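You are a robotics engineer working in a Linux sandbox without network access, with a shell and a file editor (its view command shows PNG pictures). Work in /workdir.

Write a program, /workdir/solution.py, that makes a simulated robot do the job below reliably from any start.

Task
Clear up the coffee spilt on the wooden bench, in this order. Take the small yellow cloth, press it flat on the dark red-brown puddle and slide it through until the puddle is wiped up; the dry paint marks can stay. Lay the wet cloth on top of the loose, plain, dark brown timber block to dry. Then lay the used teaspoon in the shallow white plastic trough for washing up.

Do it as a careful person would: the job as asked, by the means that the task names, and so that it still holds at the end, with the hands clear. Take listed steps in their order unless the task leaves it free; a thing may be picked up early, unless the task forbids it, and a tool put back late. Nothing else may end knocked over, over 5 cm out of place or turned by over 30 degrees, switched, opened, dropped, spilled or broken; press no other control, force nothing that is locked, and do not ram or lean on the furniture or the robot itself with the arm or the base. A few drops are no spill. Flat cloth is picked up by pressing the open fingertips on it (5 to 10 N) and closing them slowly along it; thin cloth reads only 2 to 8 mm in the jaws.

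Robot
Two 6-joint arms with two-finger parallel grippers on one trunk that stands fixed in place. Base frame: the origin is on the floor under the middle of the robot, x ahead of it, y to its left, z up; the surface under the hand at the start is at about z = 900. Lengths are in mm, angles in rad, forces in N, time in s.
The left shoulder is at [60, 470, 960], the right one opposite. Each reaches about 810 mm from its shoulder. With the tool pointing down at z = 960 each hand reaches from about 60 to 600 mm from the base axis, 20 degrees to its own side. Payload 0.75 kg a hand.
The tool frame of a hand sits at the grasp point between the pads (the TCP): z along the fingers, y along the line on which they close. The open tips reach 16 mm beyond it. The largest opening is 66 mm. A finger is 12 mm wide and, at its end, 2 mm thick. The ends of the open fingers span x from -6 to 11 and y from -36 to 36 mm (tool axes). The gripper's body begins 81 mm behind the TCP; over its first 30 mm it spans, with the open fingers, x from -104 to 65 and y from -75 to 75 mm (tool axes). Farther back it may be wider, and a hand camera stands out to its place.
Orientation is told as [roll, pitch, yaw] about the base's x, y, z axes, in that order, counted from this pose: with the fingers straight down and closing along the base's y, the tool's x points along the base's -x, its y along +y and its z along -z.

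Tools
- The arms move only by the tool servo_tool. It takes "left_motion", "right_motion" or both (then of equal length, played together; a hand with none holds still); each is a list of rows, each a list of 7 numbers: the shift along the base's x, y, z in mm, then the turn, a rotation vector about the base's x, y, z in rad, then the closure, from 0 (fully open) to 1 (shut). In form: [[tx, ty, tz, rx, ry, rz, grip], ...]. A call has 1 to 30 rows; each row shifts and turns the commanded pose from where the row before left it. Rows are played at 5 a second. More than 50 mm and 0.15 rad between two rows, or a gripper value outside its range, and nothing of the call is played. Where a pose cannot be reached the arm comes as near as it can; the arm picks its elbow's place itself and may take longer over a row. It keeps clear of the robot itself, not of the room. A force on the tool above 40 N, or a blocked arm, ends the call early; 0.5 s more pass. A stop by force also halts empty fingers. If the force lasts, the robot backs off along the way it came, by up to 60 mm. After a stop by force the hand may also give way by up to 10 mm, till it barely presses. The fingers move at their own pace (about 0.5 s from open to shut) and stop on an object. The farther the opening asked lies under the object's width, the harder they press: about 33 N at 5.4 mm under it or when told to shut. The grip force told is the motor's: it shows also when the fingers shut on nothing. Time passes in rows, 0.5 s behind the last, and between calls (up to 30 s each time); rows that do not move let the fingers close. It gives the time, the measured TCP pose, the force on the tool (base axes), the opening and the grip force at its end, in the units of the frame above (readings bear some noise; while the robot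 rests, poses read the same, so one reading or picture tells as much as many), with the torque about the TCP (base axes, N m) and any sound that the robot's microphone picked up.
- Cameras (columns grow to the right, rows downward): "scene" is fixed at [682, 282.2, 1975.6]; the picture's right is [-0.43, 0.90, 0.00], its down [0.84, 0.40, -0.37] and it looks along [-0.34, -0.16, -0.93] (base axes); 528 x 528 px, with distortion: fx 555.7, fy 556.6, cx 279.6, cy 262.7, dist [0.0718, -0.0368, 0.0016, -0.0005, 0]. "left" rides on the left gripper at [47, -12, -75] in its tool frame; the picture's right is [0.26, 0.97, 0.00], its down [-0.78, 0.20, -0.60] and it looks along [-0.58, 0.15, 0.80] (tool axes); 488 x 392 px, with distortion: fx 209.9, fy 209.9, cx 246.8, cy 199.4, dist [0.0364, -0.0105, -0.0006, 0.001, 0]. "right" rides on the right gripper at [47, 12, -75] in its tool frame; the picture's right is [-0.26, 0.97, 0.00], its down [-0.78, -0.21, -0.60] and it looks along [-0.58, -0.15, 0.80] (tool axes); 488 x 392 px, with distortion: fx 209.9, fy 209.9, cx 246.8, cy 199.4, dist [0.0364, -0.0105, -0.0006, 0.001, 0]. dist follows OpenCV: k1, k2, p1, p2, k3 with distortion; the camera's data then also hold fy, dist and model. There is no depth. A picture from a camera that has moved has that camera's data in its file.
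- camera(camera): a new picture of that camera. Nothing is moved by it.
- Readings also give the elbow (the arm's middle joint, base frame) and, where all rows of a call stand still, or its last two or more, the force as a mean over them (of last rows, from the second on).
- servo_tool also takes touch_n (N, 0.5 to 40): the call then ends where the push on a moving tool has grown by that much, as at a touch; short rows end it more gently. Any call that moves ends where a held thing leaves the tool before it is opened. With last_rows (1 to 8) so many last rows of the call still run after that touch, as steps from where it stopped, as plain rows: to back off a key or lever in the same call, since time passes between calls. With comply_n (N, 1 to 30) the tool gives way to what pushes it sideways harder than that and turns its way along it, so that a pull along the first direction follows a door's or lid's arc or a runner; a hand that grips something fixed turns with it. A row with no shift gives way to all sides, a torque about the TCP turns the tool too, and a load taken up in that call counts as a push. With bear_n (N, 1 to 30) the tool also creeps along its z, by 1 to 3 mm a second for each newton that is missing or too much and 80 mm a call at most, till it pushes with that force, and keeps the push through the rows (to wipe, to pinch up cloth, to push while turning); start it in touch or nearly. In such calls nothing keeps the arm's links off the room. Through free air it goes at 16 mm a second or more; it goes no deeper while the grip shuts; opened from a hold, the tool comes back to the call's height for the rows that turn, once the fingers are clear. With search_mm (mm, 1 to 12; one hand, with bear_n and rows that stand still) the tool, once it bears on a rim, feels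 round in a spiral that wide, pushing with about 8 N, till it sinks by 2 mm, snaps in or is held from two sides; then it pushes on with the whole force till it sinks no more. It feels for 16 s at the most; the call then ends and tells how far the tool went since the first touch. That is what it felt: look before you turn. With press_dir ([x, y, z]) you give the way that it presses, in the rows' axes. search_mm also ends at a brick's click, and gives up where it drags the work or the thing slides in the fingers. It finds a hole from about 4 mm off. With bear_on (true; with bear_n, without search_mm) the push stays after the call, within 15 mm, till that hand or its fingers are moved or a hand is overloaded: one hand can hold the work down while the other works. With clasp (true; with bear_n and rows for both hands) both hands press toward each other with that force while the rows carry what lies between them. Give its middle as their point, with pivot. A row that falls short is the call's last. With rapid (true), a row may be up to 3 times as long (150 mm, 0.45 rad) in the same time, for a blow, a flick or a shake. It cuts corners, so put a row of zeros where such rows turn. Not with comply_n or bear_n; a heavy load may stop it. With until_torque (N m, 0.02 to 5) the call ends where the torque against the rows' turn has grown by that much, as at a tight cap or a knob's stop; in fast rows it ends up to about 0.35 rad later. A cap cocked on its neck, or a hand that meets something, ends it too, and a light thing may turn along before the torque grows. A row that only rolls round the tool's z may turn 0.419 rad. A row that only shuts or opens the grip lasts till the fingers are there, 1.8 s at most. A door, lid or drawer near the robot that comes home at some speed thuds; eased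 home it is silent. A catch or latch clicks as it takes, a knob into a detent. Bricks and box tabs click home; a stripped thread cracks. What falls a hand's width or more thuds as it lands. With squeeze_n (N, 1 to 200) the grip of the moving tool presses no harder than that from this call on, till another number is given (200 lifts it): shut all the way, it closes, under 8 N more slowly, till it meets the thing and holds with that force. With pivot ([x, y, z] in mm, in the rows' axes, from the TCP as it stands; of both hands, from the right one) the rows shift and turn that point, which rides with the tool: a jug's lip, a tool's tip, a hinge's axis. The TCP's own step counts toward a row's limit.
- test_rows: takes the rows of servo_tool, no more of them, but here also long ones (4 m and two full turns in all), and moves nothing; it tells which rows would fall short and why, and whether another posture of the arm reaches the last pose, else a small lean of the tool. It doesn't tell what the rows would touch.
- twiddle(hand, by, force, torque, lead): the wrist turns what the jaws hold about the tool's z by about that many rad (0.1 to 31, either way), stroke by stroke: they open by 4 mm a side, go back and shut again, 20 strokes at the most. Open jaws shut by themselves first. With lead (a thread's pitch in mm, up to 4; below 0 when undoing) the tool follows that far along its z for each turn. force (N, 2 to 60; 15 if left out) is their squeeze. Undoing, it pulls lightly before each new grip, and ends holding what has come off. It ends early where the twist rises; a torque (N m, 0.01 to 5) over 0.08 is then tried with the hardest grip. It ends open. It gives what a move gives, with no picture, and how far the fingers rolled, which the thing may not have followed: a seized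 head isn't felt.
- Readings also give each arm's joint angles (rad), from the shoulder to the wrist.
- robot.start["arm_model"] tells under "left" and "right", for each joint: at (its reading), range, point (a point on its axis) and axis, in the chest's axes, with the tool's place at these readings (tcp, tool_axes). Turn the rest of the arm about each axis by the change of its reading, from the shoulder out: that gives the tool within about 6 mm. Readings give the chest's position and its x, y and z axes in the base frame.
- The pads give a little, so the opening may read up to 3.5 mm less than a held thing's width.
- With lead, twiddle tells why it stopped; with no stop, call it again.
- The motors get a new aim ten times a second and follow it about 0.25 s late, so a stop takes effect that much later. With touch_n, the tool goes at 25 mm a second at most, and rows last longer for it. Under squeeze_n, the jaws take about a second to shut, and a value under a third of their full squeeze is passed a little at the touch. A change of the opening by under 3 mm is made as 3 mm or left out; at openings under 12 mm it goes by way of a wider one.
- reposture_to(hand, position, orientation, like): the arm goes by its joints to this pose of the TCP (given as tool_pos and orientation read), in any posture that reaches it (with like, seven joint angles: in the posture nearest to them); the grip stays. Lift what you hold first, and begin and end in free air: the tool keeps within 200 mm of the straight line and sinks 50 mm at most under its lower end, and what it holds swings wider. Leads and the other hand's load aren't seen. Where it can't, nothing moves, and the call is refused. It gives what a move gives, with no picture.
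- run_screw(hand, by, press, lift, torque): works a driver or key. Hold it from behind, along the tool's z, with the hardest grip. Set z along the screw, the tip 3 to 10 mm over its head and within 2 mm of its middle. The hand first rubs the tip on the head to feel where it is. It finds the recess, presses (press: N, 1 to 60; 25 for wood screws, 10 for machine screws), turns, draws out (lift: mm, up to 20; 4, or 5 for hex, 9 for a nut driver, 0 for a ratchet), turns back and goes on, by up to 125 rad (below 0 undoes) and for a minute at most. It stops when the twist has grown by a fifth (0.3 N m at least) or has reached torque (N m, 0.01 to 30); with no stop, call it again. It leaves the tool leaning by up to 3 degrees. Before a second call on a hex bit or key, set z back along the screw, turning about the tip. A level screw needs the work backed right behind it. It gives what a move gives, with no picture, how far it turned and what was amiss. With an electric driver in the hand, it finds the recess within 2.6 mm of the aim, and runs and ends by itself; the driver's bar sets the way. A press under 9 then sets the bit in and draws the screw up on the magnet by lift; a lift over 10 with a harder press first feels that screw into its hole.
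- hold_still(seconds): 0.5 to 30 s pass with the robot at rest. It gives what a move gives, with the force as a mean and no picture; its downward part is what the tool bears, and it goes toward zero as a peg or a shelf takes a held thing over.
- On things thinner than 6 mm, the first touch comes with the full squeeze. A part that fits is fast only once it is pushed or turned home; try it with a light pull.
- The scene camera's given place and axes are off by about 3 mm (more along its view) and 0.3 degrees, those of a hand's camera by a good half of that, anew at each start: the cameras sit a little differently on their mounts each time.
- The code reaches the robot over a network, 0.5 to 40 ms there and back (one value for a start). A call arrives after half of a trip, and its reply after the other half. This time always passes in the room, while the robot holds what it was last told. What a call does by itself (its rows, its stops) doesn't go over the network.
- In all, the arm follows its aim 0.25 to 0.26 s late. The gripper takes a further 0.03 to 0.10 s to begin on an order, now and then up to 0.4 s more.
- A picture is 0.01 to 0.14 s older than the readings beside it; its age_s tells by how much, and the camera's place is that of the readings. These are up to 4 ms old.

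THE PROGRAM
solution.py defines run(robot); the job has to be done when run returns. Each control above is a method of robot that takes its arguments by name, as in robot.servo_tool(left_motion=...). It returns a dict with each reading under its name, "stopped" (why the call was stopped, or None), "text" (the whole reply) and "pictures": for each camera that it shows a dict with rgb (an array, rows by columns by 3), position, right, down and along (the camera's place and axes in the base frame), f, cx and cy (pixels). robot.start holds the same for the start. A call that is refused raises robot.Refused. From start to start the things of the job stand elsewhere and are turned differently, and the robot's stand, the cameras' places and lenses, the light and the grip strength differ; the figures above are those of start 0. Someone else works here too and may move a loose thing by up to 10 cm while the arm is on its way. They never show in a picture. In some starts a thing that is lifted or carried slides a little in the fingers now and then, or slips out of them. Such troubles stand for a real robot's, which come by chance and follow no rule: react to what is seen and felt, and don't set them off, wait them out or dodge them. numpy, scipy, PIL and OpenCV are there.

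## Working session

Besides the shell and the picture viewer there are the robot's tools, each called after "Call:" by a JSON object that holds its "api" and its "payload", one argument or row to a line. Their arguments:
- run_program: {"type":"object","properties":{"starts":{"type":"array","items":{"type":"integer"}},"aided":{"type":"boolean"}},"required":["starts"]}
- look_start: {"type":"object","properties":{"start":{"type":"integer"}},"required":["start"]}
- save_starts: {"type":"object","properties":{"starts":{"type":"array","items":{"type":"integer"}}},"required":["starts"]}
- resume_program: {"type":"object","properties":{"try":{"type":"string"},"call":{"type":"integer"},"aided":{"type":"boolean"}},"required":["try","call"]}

Start 0 reads:
t: 0.0
left_tool_pos: [301.4, 187.0, 1102.3]
left_orientation: [0.007, 0.005, 0.0]
left_wrist_force: [-0.5, 0.0, 0.2]
left_wrist_torque: [-0.01, 0.04, 0.01]
left_width: 66.0
left_grasp_force: 0.1
left_joint angles: [0.866, 0.059, 0.0, 1.358, 0.0, 1.735, 0.864]
left_elbow: [109.8, 410.9, 1256.0]
right_tool_pos: [284.9, -55.1, 1099.8]
right_orientation: [-0.012, 0.007, 0.002]
right_wrist_force: [0.6, 0.7, 0.2]
right_wrist_torque: [-0.08, 0.05, -0.03]
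right_width: 66.0
right_grasp_force: 0.1
right_joint angles: [1.073, 0.485, 0.0, 0.74, 0.002, 1.932, 1.072]
right_elbow: [152.0, -300.9, 1198.0]
chest position: [-0.0, 0.1, 960.0]
chest axes: [[1.0, 0.0, 0.0], [0.0, 1.0, 0.0], [0.0, 0.0, 1.0]]
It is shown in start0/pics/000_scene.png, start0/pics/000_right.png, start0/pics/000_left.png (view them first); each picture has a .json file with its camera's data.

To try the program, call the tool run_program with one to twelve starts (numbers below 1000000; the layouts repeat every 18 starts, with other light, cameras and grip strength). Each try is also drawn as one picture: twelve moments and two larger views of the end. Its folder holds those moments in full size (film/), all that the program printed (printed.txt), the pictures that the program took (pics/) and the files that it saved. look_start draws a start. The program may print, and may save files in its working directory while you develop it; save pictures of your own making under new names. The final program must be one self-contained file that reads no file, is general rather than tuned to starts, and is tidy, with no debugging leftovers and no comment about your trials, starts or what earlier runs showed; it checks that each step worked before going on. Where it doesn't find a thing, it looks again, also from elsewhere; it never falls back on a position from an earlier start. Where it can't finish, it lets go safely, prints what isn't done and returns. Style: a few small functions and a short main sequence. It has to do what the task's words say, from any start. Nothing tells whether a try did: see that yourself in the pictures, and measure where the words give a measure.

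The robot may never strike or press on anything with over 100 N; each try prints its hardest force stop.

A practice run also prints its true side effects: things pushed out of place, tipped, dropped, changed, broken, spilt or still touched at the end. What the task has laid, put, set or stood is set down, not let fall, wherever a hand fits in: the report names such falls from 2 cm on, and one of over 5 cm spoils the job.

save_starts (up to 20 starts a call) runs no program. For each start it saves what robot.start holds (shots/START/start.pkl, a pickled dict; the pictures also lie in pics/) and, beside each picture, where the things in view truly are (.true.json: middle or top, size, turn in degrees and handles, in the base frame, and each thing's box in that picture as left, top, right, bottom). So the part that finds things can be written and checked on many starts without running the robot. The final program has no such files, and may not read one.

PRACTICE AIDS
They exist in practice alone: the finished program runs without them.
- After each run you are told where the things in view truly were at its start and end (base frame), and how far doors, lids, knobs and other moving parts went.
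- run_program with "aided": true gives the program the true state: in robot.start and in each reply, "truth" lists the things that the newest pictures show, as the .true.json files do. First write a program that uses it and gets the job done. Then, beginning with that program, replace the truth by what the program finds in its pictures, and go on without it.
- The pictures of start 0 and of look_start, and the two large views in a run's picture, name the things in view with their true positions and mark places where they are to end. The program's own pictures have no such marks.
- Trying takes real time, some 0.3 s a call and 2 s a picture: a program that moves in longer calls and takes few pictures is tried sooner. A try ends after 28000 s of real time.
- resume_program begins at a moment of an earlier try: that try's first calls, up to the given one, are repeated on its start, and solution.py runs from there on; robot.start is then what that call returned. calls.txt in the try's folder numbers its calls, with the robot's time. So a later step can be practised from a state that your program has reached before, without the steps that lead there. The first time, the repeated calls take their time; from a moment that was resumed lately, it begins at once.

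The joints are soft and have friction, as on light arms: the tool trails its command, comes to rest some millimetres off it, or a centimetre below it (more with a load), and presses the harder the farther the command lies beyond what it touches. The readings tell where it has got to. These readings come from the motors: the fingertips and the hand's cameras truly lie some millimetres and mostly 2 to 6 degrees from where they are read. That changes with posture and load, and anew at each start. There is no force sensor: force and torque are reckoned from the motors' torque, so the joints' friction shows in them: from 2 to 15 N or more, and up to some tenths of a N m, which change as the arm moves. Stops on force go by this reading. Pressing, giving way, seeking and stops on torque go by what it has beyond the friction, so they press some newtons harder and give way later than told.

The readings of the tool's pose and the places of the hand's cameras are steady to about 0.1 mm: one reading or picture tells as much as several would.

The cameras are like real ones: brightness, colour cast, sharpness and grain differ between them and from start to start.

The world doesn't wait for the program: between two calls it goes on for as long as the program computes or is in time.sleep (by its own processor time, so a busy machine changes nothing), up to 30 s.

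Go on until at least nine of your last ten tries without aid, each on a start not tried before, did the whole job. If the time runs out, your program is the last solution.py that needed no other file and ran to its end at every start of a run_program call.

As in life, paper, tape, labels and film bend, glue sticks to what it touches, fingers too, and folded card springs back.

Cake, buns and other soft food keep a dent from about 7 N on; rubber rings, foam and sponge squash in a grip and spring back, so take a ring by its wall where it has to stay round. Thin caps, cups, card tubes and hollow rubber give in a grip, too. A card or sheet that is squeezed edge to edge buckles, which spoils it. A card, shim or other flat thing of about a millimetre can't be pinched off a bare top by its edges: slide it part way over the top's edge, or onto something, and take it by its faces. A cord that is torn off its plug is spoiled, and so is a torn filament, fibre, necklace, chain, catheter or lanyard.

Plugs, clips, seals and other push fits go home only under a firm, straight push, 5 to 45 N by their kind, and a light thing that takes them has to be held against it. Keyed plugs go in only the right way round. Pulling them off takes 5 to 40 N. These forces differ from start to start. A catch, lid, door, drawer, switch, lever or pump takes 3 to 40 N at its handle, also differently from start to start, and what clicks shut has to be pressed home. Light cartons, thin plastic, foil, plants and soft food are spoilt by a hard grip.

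```bash
cd /workdir; ls -laR . | head -50; for f in start0/pics/*.json; do echo $f; cat $f; echo; done; nproc; free -g; python3 -c "import cv2, scipy, numpy; print(cv2.__version__, scipy.__version__, numpy.__version__)"; pip list 2>/dev/null
```

```text
.:
total 16
drwxr-xr-x  4 agent agent 4096 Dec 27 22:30 .
drwxr-xr-x 22 root  root  4096 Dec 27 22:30 ..
drwxr-xr-x  2 agent agent 4096 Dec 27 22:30 pics
drwxr-xr-x  3 agent agent 4096 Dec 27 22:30 start0

./pics:
total 8
drwxr-xr-x 2 agent agent 4096 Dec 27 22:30 .
drwxr-xr-x 4 agent agent 4096 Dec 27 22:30 ..

./start0:
total 12
drwxr-xr-x 3 agent agent 4096 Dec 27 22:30 .
drwxr-xr-x 4 agent agent 4096 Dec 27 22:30 ..
drwxr-xr-x 2 agent agent 4096 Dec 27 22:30 pics

./start0/pics:
total 896
drwxr-xr-x 2 agent agent   4096 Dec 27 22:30 .
drwxr-xr-x 3 agent agent   4096 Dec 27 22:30 ..
-rw-r--r-- 1 agent agent    273 Jan  1  1970 000_left.json
-rw-r--r-- 1 agent agent 279949 Jan  1  1970 000_left.png
-rw-r--r-- 1 agent agent    275 Jan  1  1970 000_right.json
-rw-r--r-- 1 agent agent 228493 Jan  1  1970 000_right.png
-rw-r--r-- 1 agent agent    272 Jan  1  1970 000_scene.json
-rw-r--r-- 1 agent agent 384773 Jan  1  1970 000_scene.png
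start0/pics/000_left.json
{"position": [254.7, 173.8, 1177.7], "right": [-0.2556, 0.9667, 0.0084], "down": [0.7784, 0.2006, 0.5948], "along": [0.5734, 0.1586, -0.8038], "f": 209.9, "cx": 246.8, "cy": 199.4, "fy": 209.9, "dist": [0.0364, -0.0105, -0.0006, 0.001, 0], "model": "radial", "age_s": 0.02}
start0/pics/000_right.json
{"position": [238.1, -41.4, 1175.2], "right": [0.254, 0.9671, -0.0135], "down": [0.7801, -0.1966, 0.5939], "along": [0.5718, -0.1614, -0.8044], "f": 209.9, "cx": 246.8, "cy": 199.4, "fy": 209.9, "dist": [0.0364, -0.0105, -0.0006, 0.001, 0], "model": "radial", "age_s": 0.051}
start0/pics/000_scene.json
{"position": [682.0, 282.2, 1975.6], "right": [-0.4319, 0.9019, 0.0], "down": [0.837, 0.4008, -0.3725], "along": [-0.336, -0.1609, -0.928], "f": 555.7, "cx": 279.6, "cy": 262.7, "fy": 556.6, "dist": [0.0718, -0.0368, 0.0016, -0.0005, 0], "model": "radial", "age_s": 0.035}
2
               total        used        free      shared  buff/cache   available
Mem:               3           0           3           0           0           3
Swap:              0           0           0
4.12.0 1.16.1 2.3.5
```

View /workdir/start0/pics/000_scene.png

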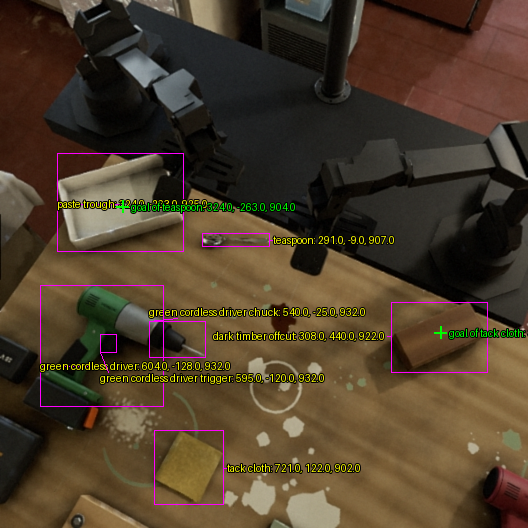

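View /workdir/start0/pics/000_left.png

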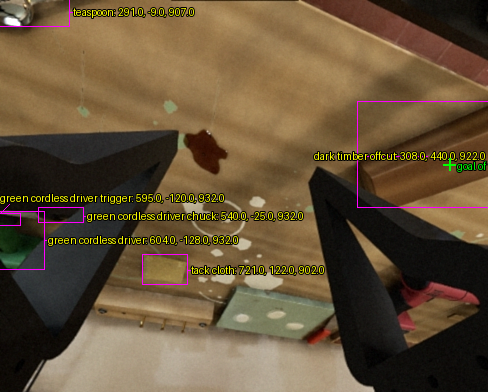

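View /workdir/start0/pics/000_right.png

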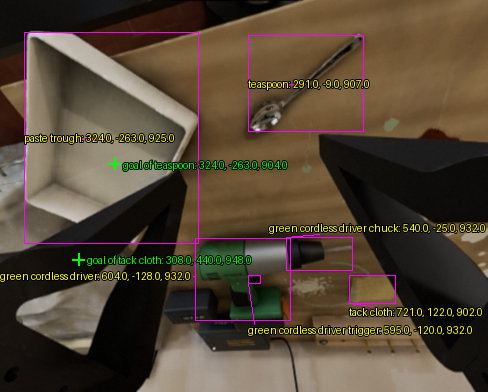

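Call:
{"api": "save_starts", "payload": {
  "starts": [0,1,2,3,4,5,6,7,8,9,10,11,12,13,14,15,16,17]
}}

```text
shots/0: start.pkl, pics/000_scene.true.json, pics/000_right.true.json, pics/000_left.true.json
shots/1: start.pkl, pics/000_scene.true.json, pics/000_right.true.json, pics/000_left.true.json
shots/2: start.pkl, pics/000_scene.true.json, pics/000_right.true.json, pics/000_left.true.json
shots/3: start.pkl, pics/000_scene.true.json, pics/000_right.true.json, pics/000_left.true.json
shots/4: start.pkl, pics/000_scene.true.json, pics/000_right.true.json, pics/000_left.true.json
shots/5: start.pkl, pics/000_scene.true.json, pics/000_right.true.json, pics/000_left.true.json
shots/6: start.pkl, pics/000_scene.true.json, pics/000_right.true.json, pics/000_left.true.json
shots/7: start.pkl, pics/000_scene.true.json, pics/000_right.true.json, pics/000_left.true.json
shots/8: start.pkl, pics/000_scene.true.json, pics/000_right.true.json, pics/000_left.true.json
shots/9: start.pkl, pics/000_scene.true.json, pics/000_right.true.json, pics/000_left.true.json
shots/10: start.pkl, pics/000_scene.true.json, pics/000_right.true.json, pics/000_left.true.json
shots/11: start.pkl, pics/000_scene.true.json, pics/000_right.true.json, pics/000_left.true.json
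shots/12: start.pkl, pics/000_scene.true.json, pics/000_right.true.json, pics/000_left.true.json
shots/13: start.pkl, pics/000_scene.true.json, pics/000_right.true.json, pics/000_left.true.json
shots/14: start.pkl, pics/000_scene.true.json, pics/000_right.true.json, pics/000_left.true.json
shots/15: start.pkl, pics/000_scene.true.json, pics/000_right.true.json, pics/000_left.true.json
shots/16: start.pkl, pics/000_scene.true.json, pics/000_right.true.json, pics/000_left.true.json
shots/17: start.pkl, pics/000_scene.true.json, pics/000_right.true.json, pics/000_left.true.json
```

```bash
cd /workdir; ls shots/0 shots/0/pics; cat shots/0/pics/000_scene.true.json; python3 -c "
import pickle
d=pickle.load(open('shots/0/start.pkl','rb'))
for k,v in d.items():
    if k=='pictures':
        for c,p in v.items(): print(c,{a:(b.shape if a=='rgb' else b) for a,b in p.items()})
    else: print(k,repr(v))
"
mkdir -p dev; python3 -c "
import pickle,numpy as np,cv2
ims=[]
for s in range(18):
    d=pickle.load(open(f'shots/{s}/start.pkl','rb'))
    im=d['pictures']['scene']['rgb'][:,:,::-1].copy()
    cv2.putText(im,str(s),(5,25),0,0.9,(0,255,255),2)
    ims.append(im)
for k in range(3):
    a=ims[6*k:6*k+6]
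    cv2.imwrite(f'dev/scenes{k}.png',np.vstack([np.hstack(a[:3]),np.hstack(a[3:])]))
"
```

```text
shots/0:
pics
start.pkl

shots/0/pics:
000_left.json
000_left.png
000_left.true.json
000_right.json
000_right.png
000_right.true.json
000_scene.json
000_scene.png
000_scene.true.json
{"time_s": 0.0, "things": [{"name": "tack cloth", "centre": [721.0, 122.0, 902.0], "corners": [[675.0, 76.0, 902.0], [764.0, 74.0, 902.0], [766.0, 164.0, 901.0], [675.0, 165.0, 906.0]], "top_z": 907.0, "own_corners": [[766.0, 164.0, 901.0], [762.0, 166.0, 902.0], [762.0, 163.0, 903.0], [765.0, 162.0, 904.0]], "lies_open": 0.28, "box": [154, 430, 223, 504]}, {"name": "dark timber offcut", "centre": [308.0, 440.0, 922.0], "size": [160.0, 70.0, 45.0], "yaw": 139.0, "tilt": 0, "foot_top_z": [900.0, 945.0], "box": [391, 302, 487, 372]}, {"name": "teaspoon", "centre": [291.0, -9.0, 907.0], "size": [140.0, 29.0, 14.0], "yaw": -64.0, "tilt": 0, "foot_top_z": [900.0, 914.0], "handles": [[282.0, 8.0, 907.0]], "box": [202, 233, 269, 246]}, {"name": "paste trough", "top": [324.0, -263.0, 904.0], "size": [219.0, 144.0], "yaw": -45.0}, {"name": "paste trough", "centre": [324.0, -263.0, 925.0], "size": [225.0, 150.0, 50.0], "yaw": -45.0, "tilt": 0, "foot_top_z": [900.0, 950.0], "box": [57, 153, 183, 251]}, {"name": "green cordless driver chuck", "centre": [540.0, -25.0, 932.0], "moves": "turns", "axis": [0.0, 1.0, 0.0], "pivot": [540.0, -20.0, 932.0], "now": 0.0, "shut_open": [0.0, 360.0], "box": [149, 321, 205, 357]}, {"name": "green cordless driver", "centre": [604.0, -128.0, 932.0], "size": [155.0, 64.0, 192.0], "yaw": 90.0, "tilt": 90, "foot_top_z": [900.0, 964.0], "box": [40, 285, 163, 406]}, {"name": "green cordless driver trigger", "centre": [595.0, -120.0, 932.0], "handles": [[595.0, -110.0, 932.0]],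 "moves": "slides", "axis": [0.0, -1.0, 0.0], "now": -0.0, "shut_open": [0.0, 9.0], "box": [100, 334, 116, 352]}]}stopped None
text 't: 0.0\nleft_tool_pos: [301.4, 187.0, 1102.3]\nleft_orientation: [0.007, 0.005, 0.0]\nleft_wrist_force: [-0.5, 0.0, 0.2]\nleft_wrist_torque: [-0.01, 0.04, 0.01]\nleft_width: 66.0\nleft_grasp_force: 0.1\nleft_joint angles: [0.866, 0.059, 0.0, 1.358, 0.0, 1.735, 0.864]\nleft_elbow: [109.8, 410.9, 1256.0]\nright_tool_pos: [284.9, -55.1, 1099.8]\nright_orientation: [-0.012, 0.007, 0.002]\nright_wrist_force: [0.6, 0.7, 0.2]\nright_wrist_torque: [-0.08, 0.05, -0.03]\nright_width: 66.0\nright_grasp_force: 0.1\nright_joint angles: [1.073, 0.485, 0.0, 0.74, 0.002, 1.932, 1.072]\nright_elbow: [152.0, -300.9, 1198.0]\nchest position: [-0.0, 0.1, 960.0]\nchest axes: [[1.0, 0.0, 0.0], [0.0, 1.0, 0.0], [0.0, 0.0, 1.0]]'
t 0.0
left_tool_pos [301.4, 187.0, 1102.3]
left_orientation [0.007, 0.005, 0.0]
left_wrist_force [-0.5, 0.0, 0.2]
left_wrist_torque [-0.01, 0.04, 0.01]
left_width 66.0
left_grasp_force 0.1
left_joint angles [0.866, 0.059, 0.0, 1.358, 0.0, 1.735, 0.864]
left_elbow [109.8, 410.9, 1256.0]
right_tool_pos [284.9, -55.1, 1099.8]
right_orientation [-0.012, 0.007, 0.002]
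right_wrist_force [0.6, 0.7, 0.2]
right_wrist_torque [-0.08, 0.05, -0.03]
right_width 66.0
right_grasp_force 0.1
right_joint angles [1.073, 0.485, 0.0, 0.74, 0.002, 1.932, 1.072]
right_elbow [152.0, -300.9, 1198.0]
chest position [-0.0, 0.1, 960.0]
chest axes [[1.0, 0.0, 0.0], [0.0, 1.0, 0.0], [0.0, 0.0, 1.0]]
scene {'position': array([ 682. ,  282.2, 1975.6]), 'right': array([-0.4319,  0.9019,  0.    ]), 'down': array([ 0.837 ,  0.4008, -0.3725]), 'along': array([-0.336 , -0.1609, -0.928 ]), 'f': 555.7, 'cx': 279.6, 'cy': 262.7, 'fy': 556.6, 'dist': array([ 0.0718, -0.0368,  0.0016, -0.0005,  0.    ]), 'model': 'radial', 'age_s': 0.035, 'rgb': (528, 528, 3)}
right {'position': array([ 238.1,  -41.4, 1175.2]), 'right': array([ 0.254 ,  0.9671, -0.0135]), 'down': array([ 0.7801, -0.1966,  0.5939]), 'along': array([ 0.5718, -0.1614, -0.8044]), 'f': 209.9, 'cx': 246.8, 'cy': 199.4, 'fy': 209.9, 'dist': array([ 0.0364, -0.0105, -0.0006,  0.001 ,  0.    ]), 'model': 'radial', 'age_s': 0.051, 'rgb': (392, 488, 3)}
left {'position': array([ 254.7,  173.8, 1177.7]), 'right': array([-0.2556,  0.9667,  0.0084]), 'down': array([0.7784, 0.2006, 0.5948]), 'along': array([ 0.5734,  0.1586, -0.8038]), 'f': 209.9, 'cx': 246.8, 'cy': 199.4, 'fy': 209.9, 'dist': array([ 0.0364, -0.0105, -0.0006,  0.001 ,  0.    ]), 'model': 'radial', 'age_s': 0.02, 'rgb': (392, 488, 3)}
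arm_model {'left': {'at': [0.86499, 0.05952, 0.0, 1.35734, -0.00035, 1.73398, 0.86376], 'range': [[-3.05433, 3.05433], [-1.81514, 1.22173], [0.0, 0.0], [0.03491, 3.10669], [-3.05433, 3.05433], [-1.8326, 2.19911], [-3.05433, 3.05433]], 'point': [[60.0, 470.0, -48.0], [60.0, 470.0, 0.0], [60.0, 470.0, 0.0], [110.1, 411.2, 295.9], [238.3, 260.7, 326.6], [302.4, 185.5, 341.9], [301.8, 186.3, 237.2]], 'axis': [[0.0, 0.0, -1.0], [0.7611, 0.6486, 0.0], [0.0, 0.0, 0.0], [0.7611, 0.6486, 0.0], [-0.6409, 0.7521, -0.1533], [0.7611, 0.6487, 0.0003], [0.0058, -0.0073, 1.0]], 'slides': [False, False, False, False, False, False, False], 'tcp': [301.3, 187.0, 142.2], 'tool_axes': [[-1.0, 0.0003, 0.005], [0.0004, 1.0, 0.0073], [-0.005, 0.0073, -1.0]]}, 'right': {'at': [1.0739, 0.48503, 0.0, 0.73985, 0.00105, 1.93156, 1.07146], 'range': [[-3.05433, 3.05433], [-1.81514, 1.22173], [0.0, 0.0], [0.03491, 3.10669], [-3.05433, 3.05433], [-1.8326, 2.19911], [-3.05433, 3.05433]], 'point': [[60.0, -470.0, -48.1], [60.0, -470.0, 0.0], [60.0, -470.0, 0.0], [151.8, -300.7, 237.6], [241.5, -135.3, 305.4], [286.4, -52.6, 339.3], [285.5, -54.0, 234.6]], 'axis': [[0.0, 0.0, 1.0], [-0.879, 0.4768, 0.0], [0.0, 0.0, 0.0], [-0.879, 0.4768, 0.0], [0.4485, 0.827, 0.339], [-0.8792, 0.4764, 0.0011], [-0.008, -0.0126, -0.9999]], 'slides': [False, False, False, False, False, False, False], 'tcp': [284.8, -55.1, 139.6], 'tool_axes': [[-1.0, -0.0019, 0.0072], [-0.002, 0.9999, -0.0126], [-0.0072, -0.0126, -0.9999]]}}
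```

View /workdir/dev/scenes0.png

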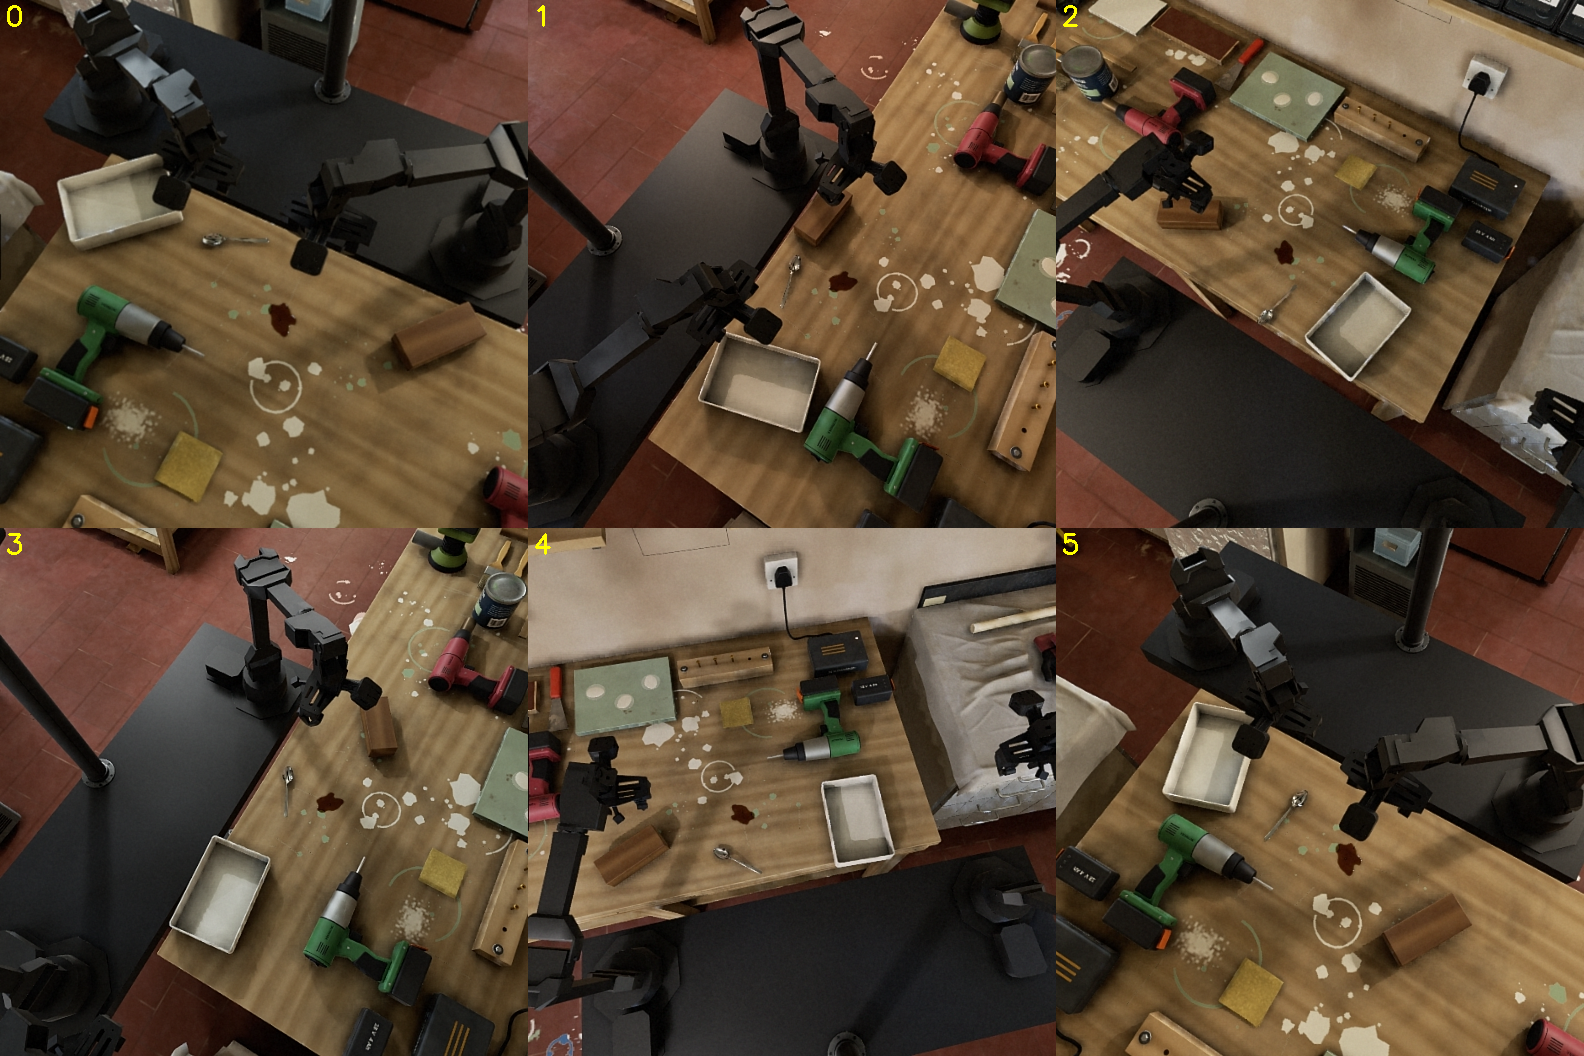

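View /workdir/dev/scenes1.png

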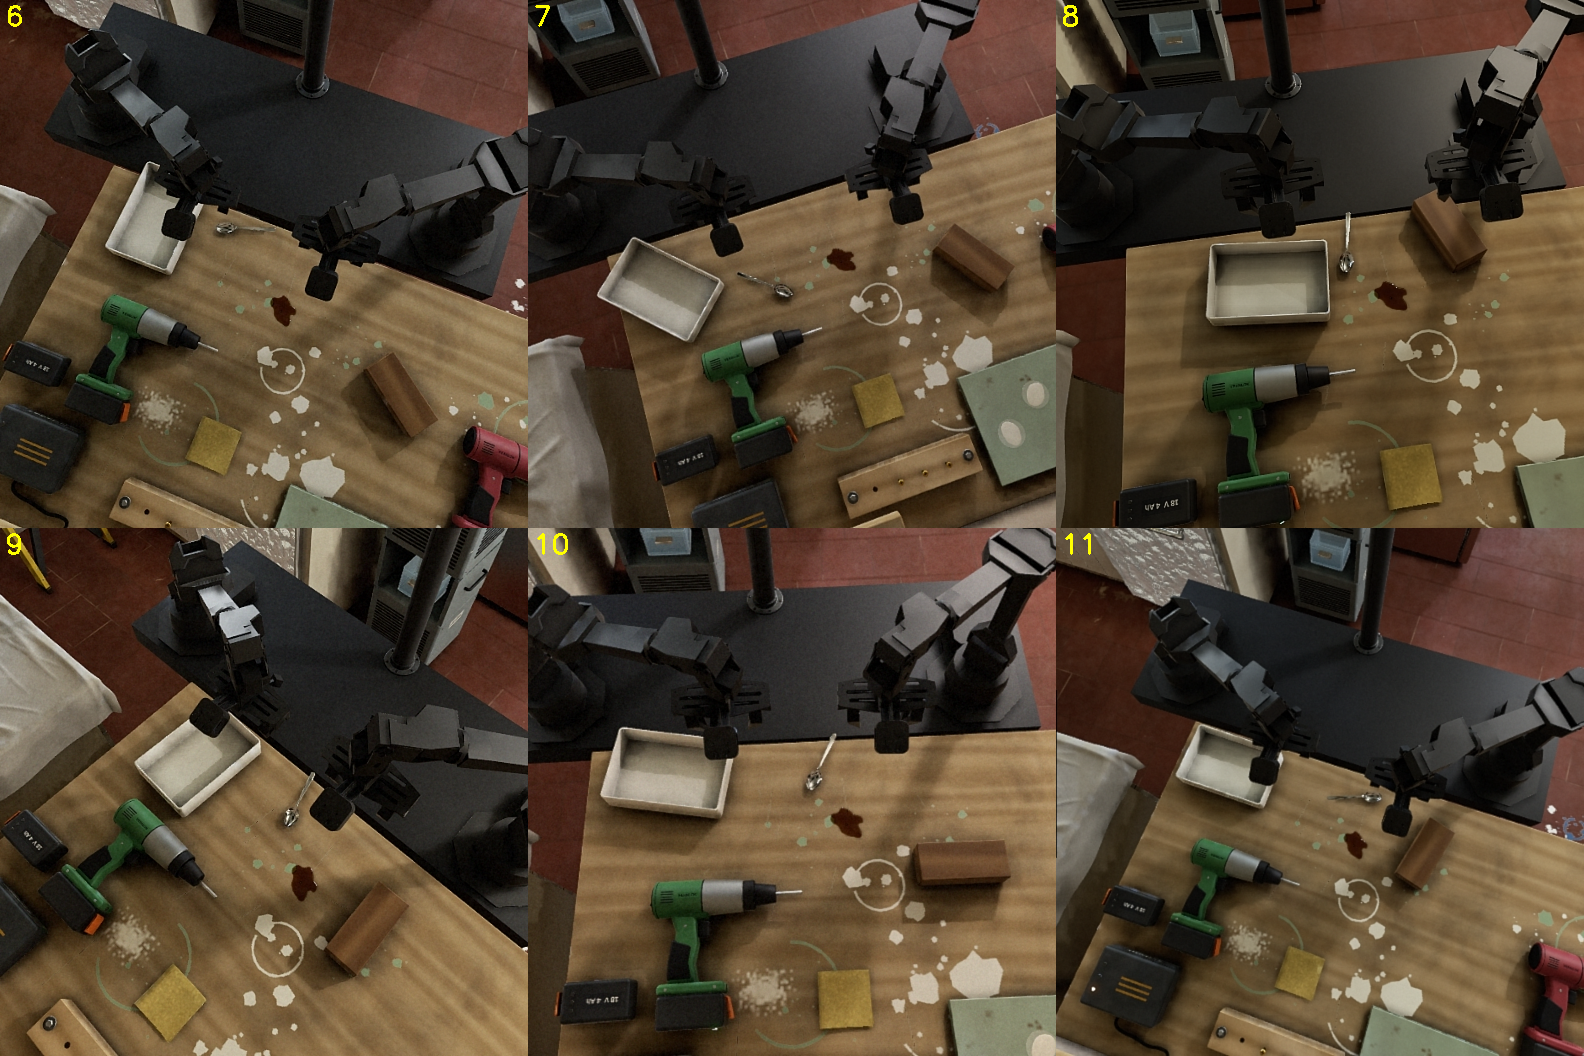

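View /workdir/dev/scenes2.png

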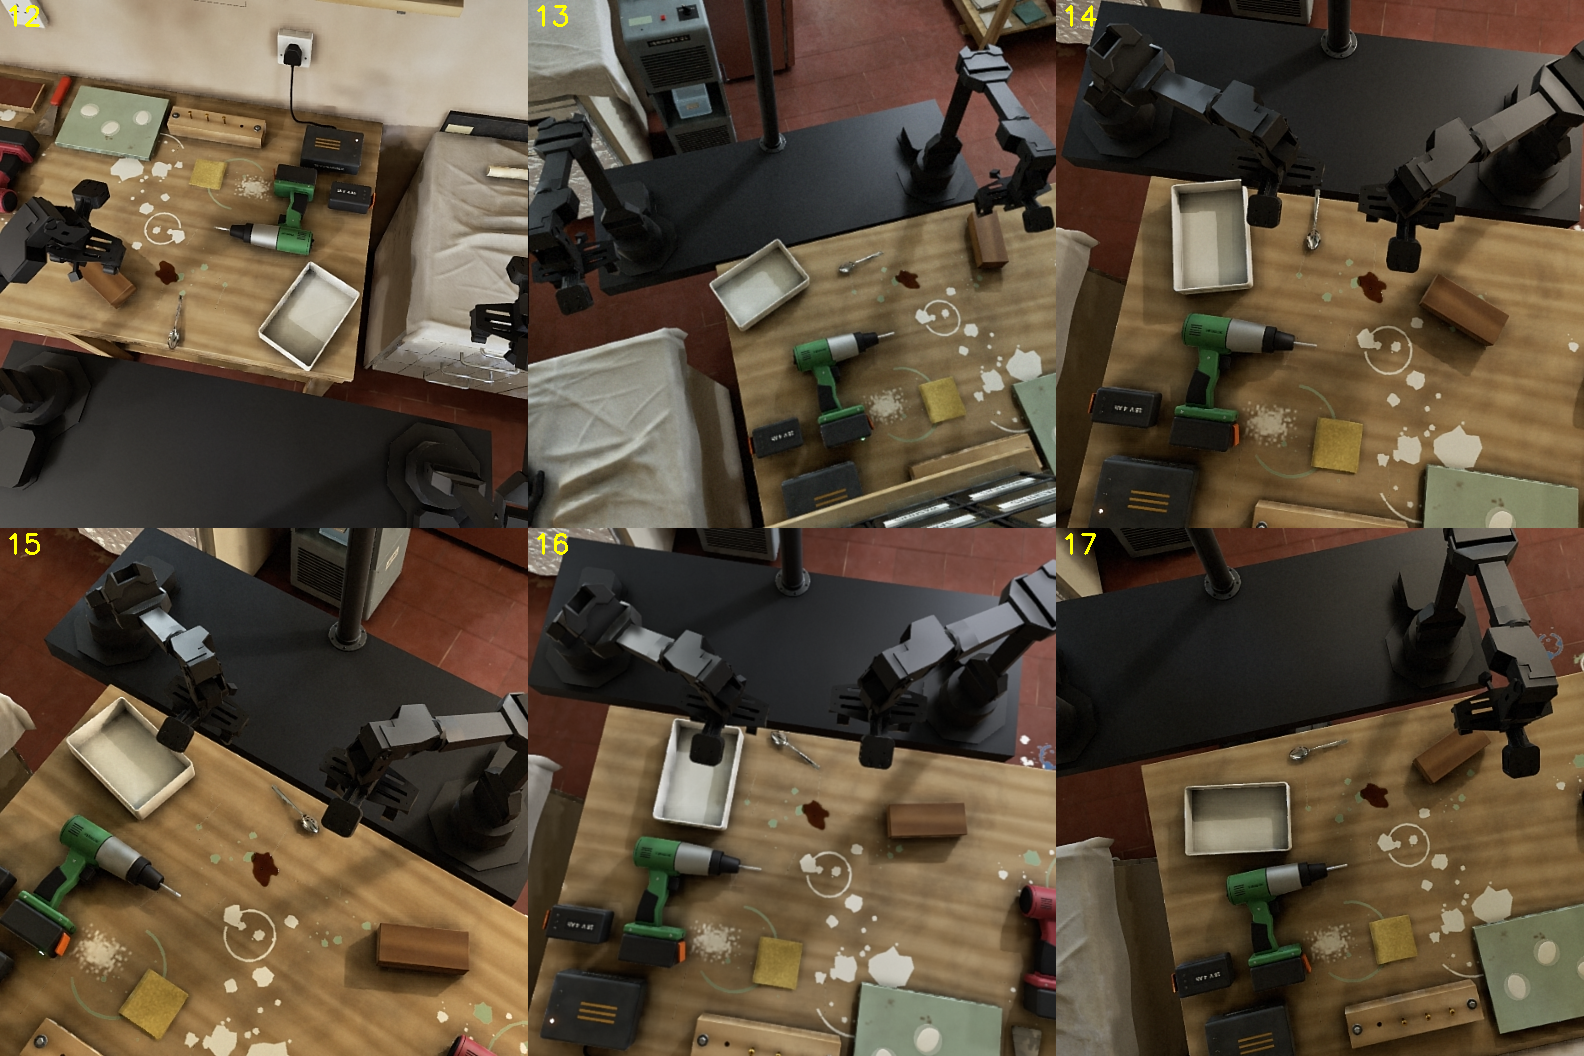

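```bash
cd /workdir; python3 -c "
import json,pickle
for s in range(18):
    d=pickle.load(open(f'shots/{s}/start.pkl','rb'))
    seen={}
    for c in ['scene','left','right']:
        for t in json.load(open(f'shots/{s}/pics/000_{c}.true.json'))['things']:
            if 'centre' in t and 'moves' not in t: seen.setdefault(t['name'],t)
    p=d['pictures']['scene']
    print(s,'L',d['left_tool_pos'],'R',d['right_tool_pos'],'cam',p['position'],p['f'],p['rgb'].shape[:2], 'chest',d['chest position'])
    for n,t in seen.items():
        print('    ',n,[int(v) for v in t['centre']],t.get('size',''),t.get('yaw',''),t.get('top_z',''))
"
```

```text
0 L [301.4, 187.0, 1102.3] R [284.9, -55.1, 1099.8] cam [ 682.   282.2 1975.6] 555.7 (528, 528) chest [-0.0, 0.1, 960.0]
     tack cloth [721, 122, 902]   907.0
     dark timber offcut [308, 440, 922] [160.0, 70.0, 45.0] 139.0 
     teaspoon [291, -9, 907] [140.0, 29.0, 14.0] -64.0 
     paste trough [324, -263, 925] [225.0, 150.0, 50.0] -45.0 
     green cordless driver [604, -128, 932] [155.0, 64.0, 192.0] 90.0 
1 L [325.3, 310.5, 1102.8] R [287.5, -40.1, 1099.7] cam [ 514.  -143.9 1874.3] 422.9 (528, 528) chest [0.1, -0.1, 959.8]
     tack cloth [721, 171, 902]   907.0
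     dark timber offcut [273, 330, 922] [160.0, 70.0, 45.0] -95.0 
     teaspoon [292, 136, 907] [140.0, 29.0, 14.0] 105.0 
     paste trough [366, -94, 925] [225.0, 150.0, 50.0] -165.0 
     green cordless driver [604, -78, 932] [155.0, 64.0, 192.0] 90.0 
2 L [334.0, 388.4, 1102.7] R [300.3, -470.4, 1158.2] cam [  86.  -158.2 1991.2] 440.5 (528, 528) chest [-0.2, 0.0, 960.0]
     tack cloth [721, 172, 902]   907.0
     dark timber offcut [356, 473, 922] [160.0, 70.0, 45.0] 120.0 
     teaspoon [274, 135, 907] [140.0, 29.0, 14.0] 171.0 
     cordless heat gun [579, 780, 932] [250.0, 64.0, 192.0] 90.0 
3 L [309.5, 281.3, 1153.6] R [300.6, -470.2, 1158.6] cam [ 505.7 -246.8 2009.1] 459.4 (528, 528) chest [-0.0, 0.1, 959.8]
     tack cloth [721, 172, 902]   907.0
     dark timber offcut [421, 456, 922] [160.0, 70.0, 45.0] -57.0 
     teaspoon [292, 176, 907] [140.0, 29.0, 14.0] 115.0 
     paste trough [285, -128, 925] [225.0, 150.0, 50.0] -84.0 
4 L [399.9, 380.5, 1102.4] R [300.7, -469.9, 1158.2] cam [  34.    51.3 1969.9] 409.0 (528, 528) chest [0.2, -0.1, 960.0]
     tack cloth [721, 122, 902]   907.0
     dark timber offcut [343, 436, 922] [160.0, 70.0, 45.0] -64.0 
     teaspoon [275, 180, 907] [140.0, 29.0, 14.0] 54.0 
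     cordless heat gun [579, 730, 932] [250.0, 64.0, 192.0] 90.0 
     paste trough [316, -146, 925] [225.0, 150.0, 50.0] 178.0 
5 L [314.7, 163.5, 1101.4] R [285.6, -52.4, 1100.0] cam [ 606.1  235.6 1937.1] 493.7 (528, 528) chest [0.0, -0.1, 960.0]
     tack cloth [721, 122, 902]   907.0
     dark timber offcut [451, 357, 922] [160.0, 70.0, 45.0] 149.0 
     teaspoon [388, -11, 907] [140.0, 29.0, 14.0] 171.0 
     paste trough [359, -217, 925] [225.0, 150.0, 50.0] 18.0 
     green cordless driver [604, -128, 932] [155.0, 64.0, 192.0] 90.0 
6 L [290.9, 202.0, 1102.0] R [284.6, -56.5, 1100.1] cam [ 559.5  202.  2005.2] 491.1 (528, 528) chest [-0.1, -0.1, 959.9]
     tack cloth [721, 121, 902]   907.0
     dark timber offcut [480, 447, 922] [160.0, 70.0, 45.0] 53.0 
     teaspoon [255, 1, 907] [140.0, 29.0, 14.0] -70.0 
     paste trough [310, -192, 925] [225.0, 150.0, 50.0] 180.0 
     green cordless driver [604, -128, 932] [155.0, 64.0, 192.0] 90.0 
7 L [339.3, 245.1, 1101.8] R [282.3, -67.2, 1100.1] cam [ 644.1   -7.4 2003.5] 489.0 (528, 528) chest [0.1, 0.1, 960.1]
     tack cloth [721, 122, 902]   907.0
     dark timber offcut [498, 428, 922] [160.0, 70.0, 45.0] 33.0 
     teaspoon [399, -35, 907] [140.0, 29.0, 14.0] 49.0 
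     paste trough [344, -253, 925] [225.0, 150.0, 50.0] -135.0 
     green cordless driver [604, -128, 932] [155.0, 64.0, 192.0] 90.0 
8 L [322.9, 267.0, 1130.7] R [287.4, -40.4, 1099.9] cam [7.1050e+02 1.6000e+00 1.8369e+03] 508.7 (528, 528) chest [-0.2, -0.0, 960.1]
     tack cloth [721, 121, 902]   907.0
     dark timber offcut [287, 285, 922] [160.0, 70.0, 45.0] -161.0 
     teaspoon [275, 83, 907] [140.0, 29.0, 14.0] -11.0 
     paste trough [348, -79, 925] [225.0, 150.0, 50.0] 84.0 
     green cordless driver [604, -128, 932] [155.0, 64.0, 192.0] 90.0 
9 L [284.3, 212.3, 1133.5] R [288.2, -37.4, 1099.6] cam [ 603.8  336.4 1877.1] 502.4 (528, 528) chest [-0.1, 0.1, 960.1]
     tack cloth [721, 172, 902]   907.0
     dark timber offcut [391, 347, 922] [160.0, 70.0, 45.0] -179.0 
     teaspoon [274, 81, 907] [140.0, 29.0, 14.0] 17.0 
     paste trough [354, -137, 925] [225.0, 150.0, 50.0] 177.0 
     green cordless driver [604, -78, 932] [155.0, 64.0, 192.0] 90.0 
10 L [292.7, 199.8, 1101.6] R [285.1, -53.2, 1100.7] cam [ 745.9   54.2 1924.3] 554.0 (528, 528) chest [0.1, 0.1, 960.0]
     tack cloth [721, 121, 902]   907.0
     dark timber offcut [498, 351, 922] [160.0, 70.0, 45.0] 90.0 
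     teaspoon [269, 110, 907] [140.0, 29.0, 14.0] -26.0 
     paste trough [288, -193, 925] [225.0, 150.0, 50.0] 80.0 
     green cordless driver [604, -128, 932] [155.0, 64.0, 192.0] 90.0 
11 L [294.8, 196.6, 1101.8] R [286.2, -50.2, 1100.6] cam [ 563.4  146.9 1936.7] 417.1 (528, 528) chest [-0.0, -0.0, 959.9]
     tack cloth [721, 122, 902]   907.0
     dark timber offcut [373, 316, 922] [160.0, 70.0, 45.0] -15.0 
     teaspoon [288, 111, 907] [140.0, 29.0, 14.0] 109.0 
     paste trough [316, -211, 925] [225.0, 150.0, 50.0] -91.0 
     green cordless driver [604, -128, 932] [155.0, 64.0, 192.0] 90.0 
12 L [303.6, 289.0, 1180.4] R [300.4, -470.3, 1157.7] cam [  47.4 -113.2 1953.3] 430.3 (528, 528) chest [0.1, 0.1, 960.0]
     tack cloth [721, 222, 902]   907.0
     dark timber offcut [356, 397, 922] [160.0, 70.0, 45.0] -121.0 
     teaspoon [281, 189, 907] [140.0, 29.0, 14.0] -173.0 
     paste trough [351, -132, 925] [225.0, 150.0, 50.0] -25.0 
13 L [360.5, 425.5, 1131.6] R [300.7, -470.2, 1158.0] cam [ 720.7 -117.8 1986.6] 414.0 (528, 528) chest [0.1, -0.2, 959.8]
     tack cloth [721, 222, 902]   907.0
     dark timber offcut [350, 500, 922] [160.0, 70.0, 45.0] -13.0 
     teaspoon [317, 142, 907] [140.0, 29.0, 14.0] -81.0 
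     paste trough [318, -149, 925] [225.0, 150.0, 50.0] -68.0 
14 L [310.5, 171.3, 1101.1] R [286.2, -47.4, 1100.0] cam [ 583.8   96.6 1937.9] 495.7 (528, 528) chest [-0.0, 0.0, 960.1]
     tack cloth [721, 121, 902]   907.0
     dark timber offcut [428, 338, 922] [160.0, 70.0, 45.0] 66.0 
     teaspoon [272, 12, 907] [140.0, 29.0, 14.0] 4.0 
     paste trough [345, -194, 925] [225.0, 150.0, 50.0] -167.0 
     green cordless driver [604, -128, 932] [155.0, 64.0, 192.0] 90.0 
15 L [304.5, 287.6, 1180.2] R [288.3, -33.8, 1100.2] cam [ 777.5  426.1 2269.2] 732.4 (528, 528) chest [-0.0, 0.2, 960.1]
     tack cloth [721, 121, 902]   907.0
     dark timber offcut [386, 483, 922] [160.0, 70.0, 45.0] -64.0 
     teaspoon [264, 138, 907] [140.0, 29.0, 14.0] 72.0 
     paste trough [351, -201, 925] [225.0, 150.0, 50.0] 76.0 
     green cordless driver [604, -128, 932] [155.0, 64.0, 192.0] 90.0 
16 L [270.5, 229.5, 1150.9] R [288.2, -33.5, 1099.6] cam [ 555.5  157.6 1933.8] 466.1 (528, 528) chest [-0.1, -0.0, 960.1]
     tack cloth [721, 121, 902]   907.0
     dark timber offcut [381, 389, 922] [160.0, 70.0, 45.0] -80.0 
     teaspoon [264, 83, 907] [140.0, 29.0, 14.0] -119.0 
     paste trough [356, -114, 925] [225.0, 150.0, 50.0] 0.0 
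     green cordless driver [604, -128, 932] [155.0, 64.0, 192.0] 90.0 
17 L [334.3, 436.6, 1175.6] R [300.3, -469.7, 1158.4] cam [ 484.5  141.4 2027.5] 494.5 (528, 528) chest [0.0, -0.0, 960.0]
     tack cloth [721, 222, 902]   907.0
     dark timber offcut [342, 439, 922] [160.0, 70.0, 45.0] -67.0 
     teaspoon [267, 148, 907] [140.0, 29.0, 14.0] -87.0 
```

```bash
cd /workdir; cat > dev/base.py <<'EOF'
import numpy as np, cv2, pickle, json
from scipy.spatial.transform import Rotation as Rot
DOWN=np.diag([-1.,1.,-1.])
def rot_of(rpy): return Rot.from_euler('xyz',rpy).as_matrix()@DOWN
def rpy_of(R): return Rot.from_matrix(R@DOWN).as_euler('xyz')
def pose(r,h): return np.array(r[h+'_tool_pos'],float),rot_of(r[h+'_orientation'])
def Kof(p): return np.array([[p['f'],0,p['cx']],[0,p.get('fy',p['f']),p['cy']],[0,0,1.]])
def Rof(p): return np.array([p['right'],p['down'],p['along']],float)
def project(p,X):
    X=np.asarray(X,float); c=(X-np.array(p['position']))@Rof(p).T
    x,y=c[...,0]/c[...,2],c[...,1]/c[...,2]
    k1,k2,p1,p2,k3=p['dist']; r2=x*x+y*y; g=1+r2*(k1+r2*(k2+r2*k3))
    u=x*g+2*p1*x*y+p2*(r2+2*x*x); v=y*g+p1*(r2+2*y*y)+2*p2*x*y
    return np.stack([u*p['f']+p['cx'],v*p.get('fy',p['f'])+p['cy']],-1)
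def ortho(p,z,x0,x1,y0,y1,res):
    xs=np.arange(x1,x0,-res); ys=np.arange(y1,y0,-res)
    X,Y=np.meshgrid(xs,ys,indexing='ij')
    uv=project(p,np.stack([X,Y,np.full_like(X,z,dtype=float)],-1)).astype(np.float32)
    return cv2.remap(p['rgb'],uv[...,0],uv[...,1],cv2.INTER_CUBIC)
def load(s): return pickle.load(open(f'/workdir/shots/{s}/start.pkl','rb'))
def truth(s):
    seen={}
    for c in ['scene','left','right']:
        for t in json.load(open(f'/workdir/shots/{s}/pics/000_{c}.true.json'))['things']:
            if 'centre' in t and 'moves' not in t: seen.setdefault(t['name'],t)
    return seen
EOF
cd dev; python3 -c "
from base import *
ims=[]
for s in [0,8,4,13]:
    d=load(s); ims.append(ortho(d['pictures']['scene'],900,180,880,-400,600,1.4)[:,:,::-1])
cv2.imwrite('o.png',np.vstack([np.hstack(ims[:2]),np.hstack(ims[2:])]))
m=load(0)['arm_model']['left']
P=np.array(m['point']); print(np.linalg.norm(np.diff(P,axis=0),axis=1), np.linalg.norm(P[5]-P[3]), np.linalg.norm(P[5]-m['tcp']))
for s in range(18):
    t=truth(s); 
    f=lambda n,y: round(np.hypot(t[n]['centre'][0]-60,t[n]['centre'][1]-y)) if n in t else None
    print(s,'cloth L',f('tack cloth',470),'block L',f('dark timber offcut',470),'spoon L/R',f('teaspoon',470),f('teaspoon',-470),'trough L/R',f('paste trough',470),f('paste trough',-470), load(s)['pictures']['left']['rgb'].shape, load(s)['pictures']['left']['f'])
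"
```

```text
[ 48.           0.         305.8173638  200.06993777  99.98969947
 104.70477544] 300.0596274076204 199.70866280659934
0 cloth L 747 block L 250 spoon L/R 532 516 trough L/R 779 335 (392, 488, 3) 209.9
1 cloth L 725 block L 255 spoon L/R 407 649 trough L/R 642 485 (392, 488, 3) 209.9
2 cloth L 725 block L 296 spoon L/R 398 642 trough L/R None None (392, 488, 3) 209.9
3 cloth L 725 block L 361 spoon L/R 375 686 trough L/R 639 409 (392, 488, 3) 209.9
4 cloth L 747 block L 285 spoon L/R 361 685 trough L/R 667 413 (392, 488, 3) 209.9
5 cloth L 747 block L 407 spoon L/R 582 564 trough L/R 749 392 (392, 488, 3) 209.9
6 cloth L 747 block L 421 spoon L/R 508 510 trough L/R 708 374 (392, 488, 3) 209.9
7 cloth L 747 block L 440 spoon L/R 608 551 trough L/R 777 357 (392, 488, 3) 209.9
8 cloth L 747 block L 293 spoon L/R 443 593 trough L/R 620 486 (392, 488, 3) 209.9
9 cloth L 725 block L 353 spoon L/R 444 591 trough L/R 674 444 (392, 488, 3) 209.9
10 cloth L 747 block L 454 spoon L/R 416 617 trough L/R 701 359 (392, 488, 3) 209.9
11 cloth L 747 block L 349 spoon L/R 425 624 trough L/R 728 364 (392, 488, 3) 209.9
12 cloth L 706 block L 305 spoon L/R 357 695 trough L/R 669 446 (392, 488, 3) 209.9
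13 cloth L 706 block L 292 spoon L/R 417 664 trough L/R 671 412 (392, 488, 3) 209.9
14 cloth L 747 block L 391 spoon L/R 505 527 trough L/R 723 397 (392, 488, 3) 209.9
15 cloth L 747 block L 326 spoon L/R 390 641 trough L/R 731 396 (392, 488, 3) 209.9
16 cloth L 747 block L 331 spoon L/R 437 589 trough L/R 655 463 (392, 488, 3) 209.9
17 cloth L 706 block L 284 spoon L/R 383 652 trough L/R None None (392, 488, 3) 209.9
```

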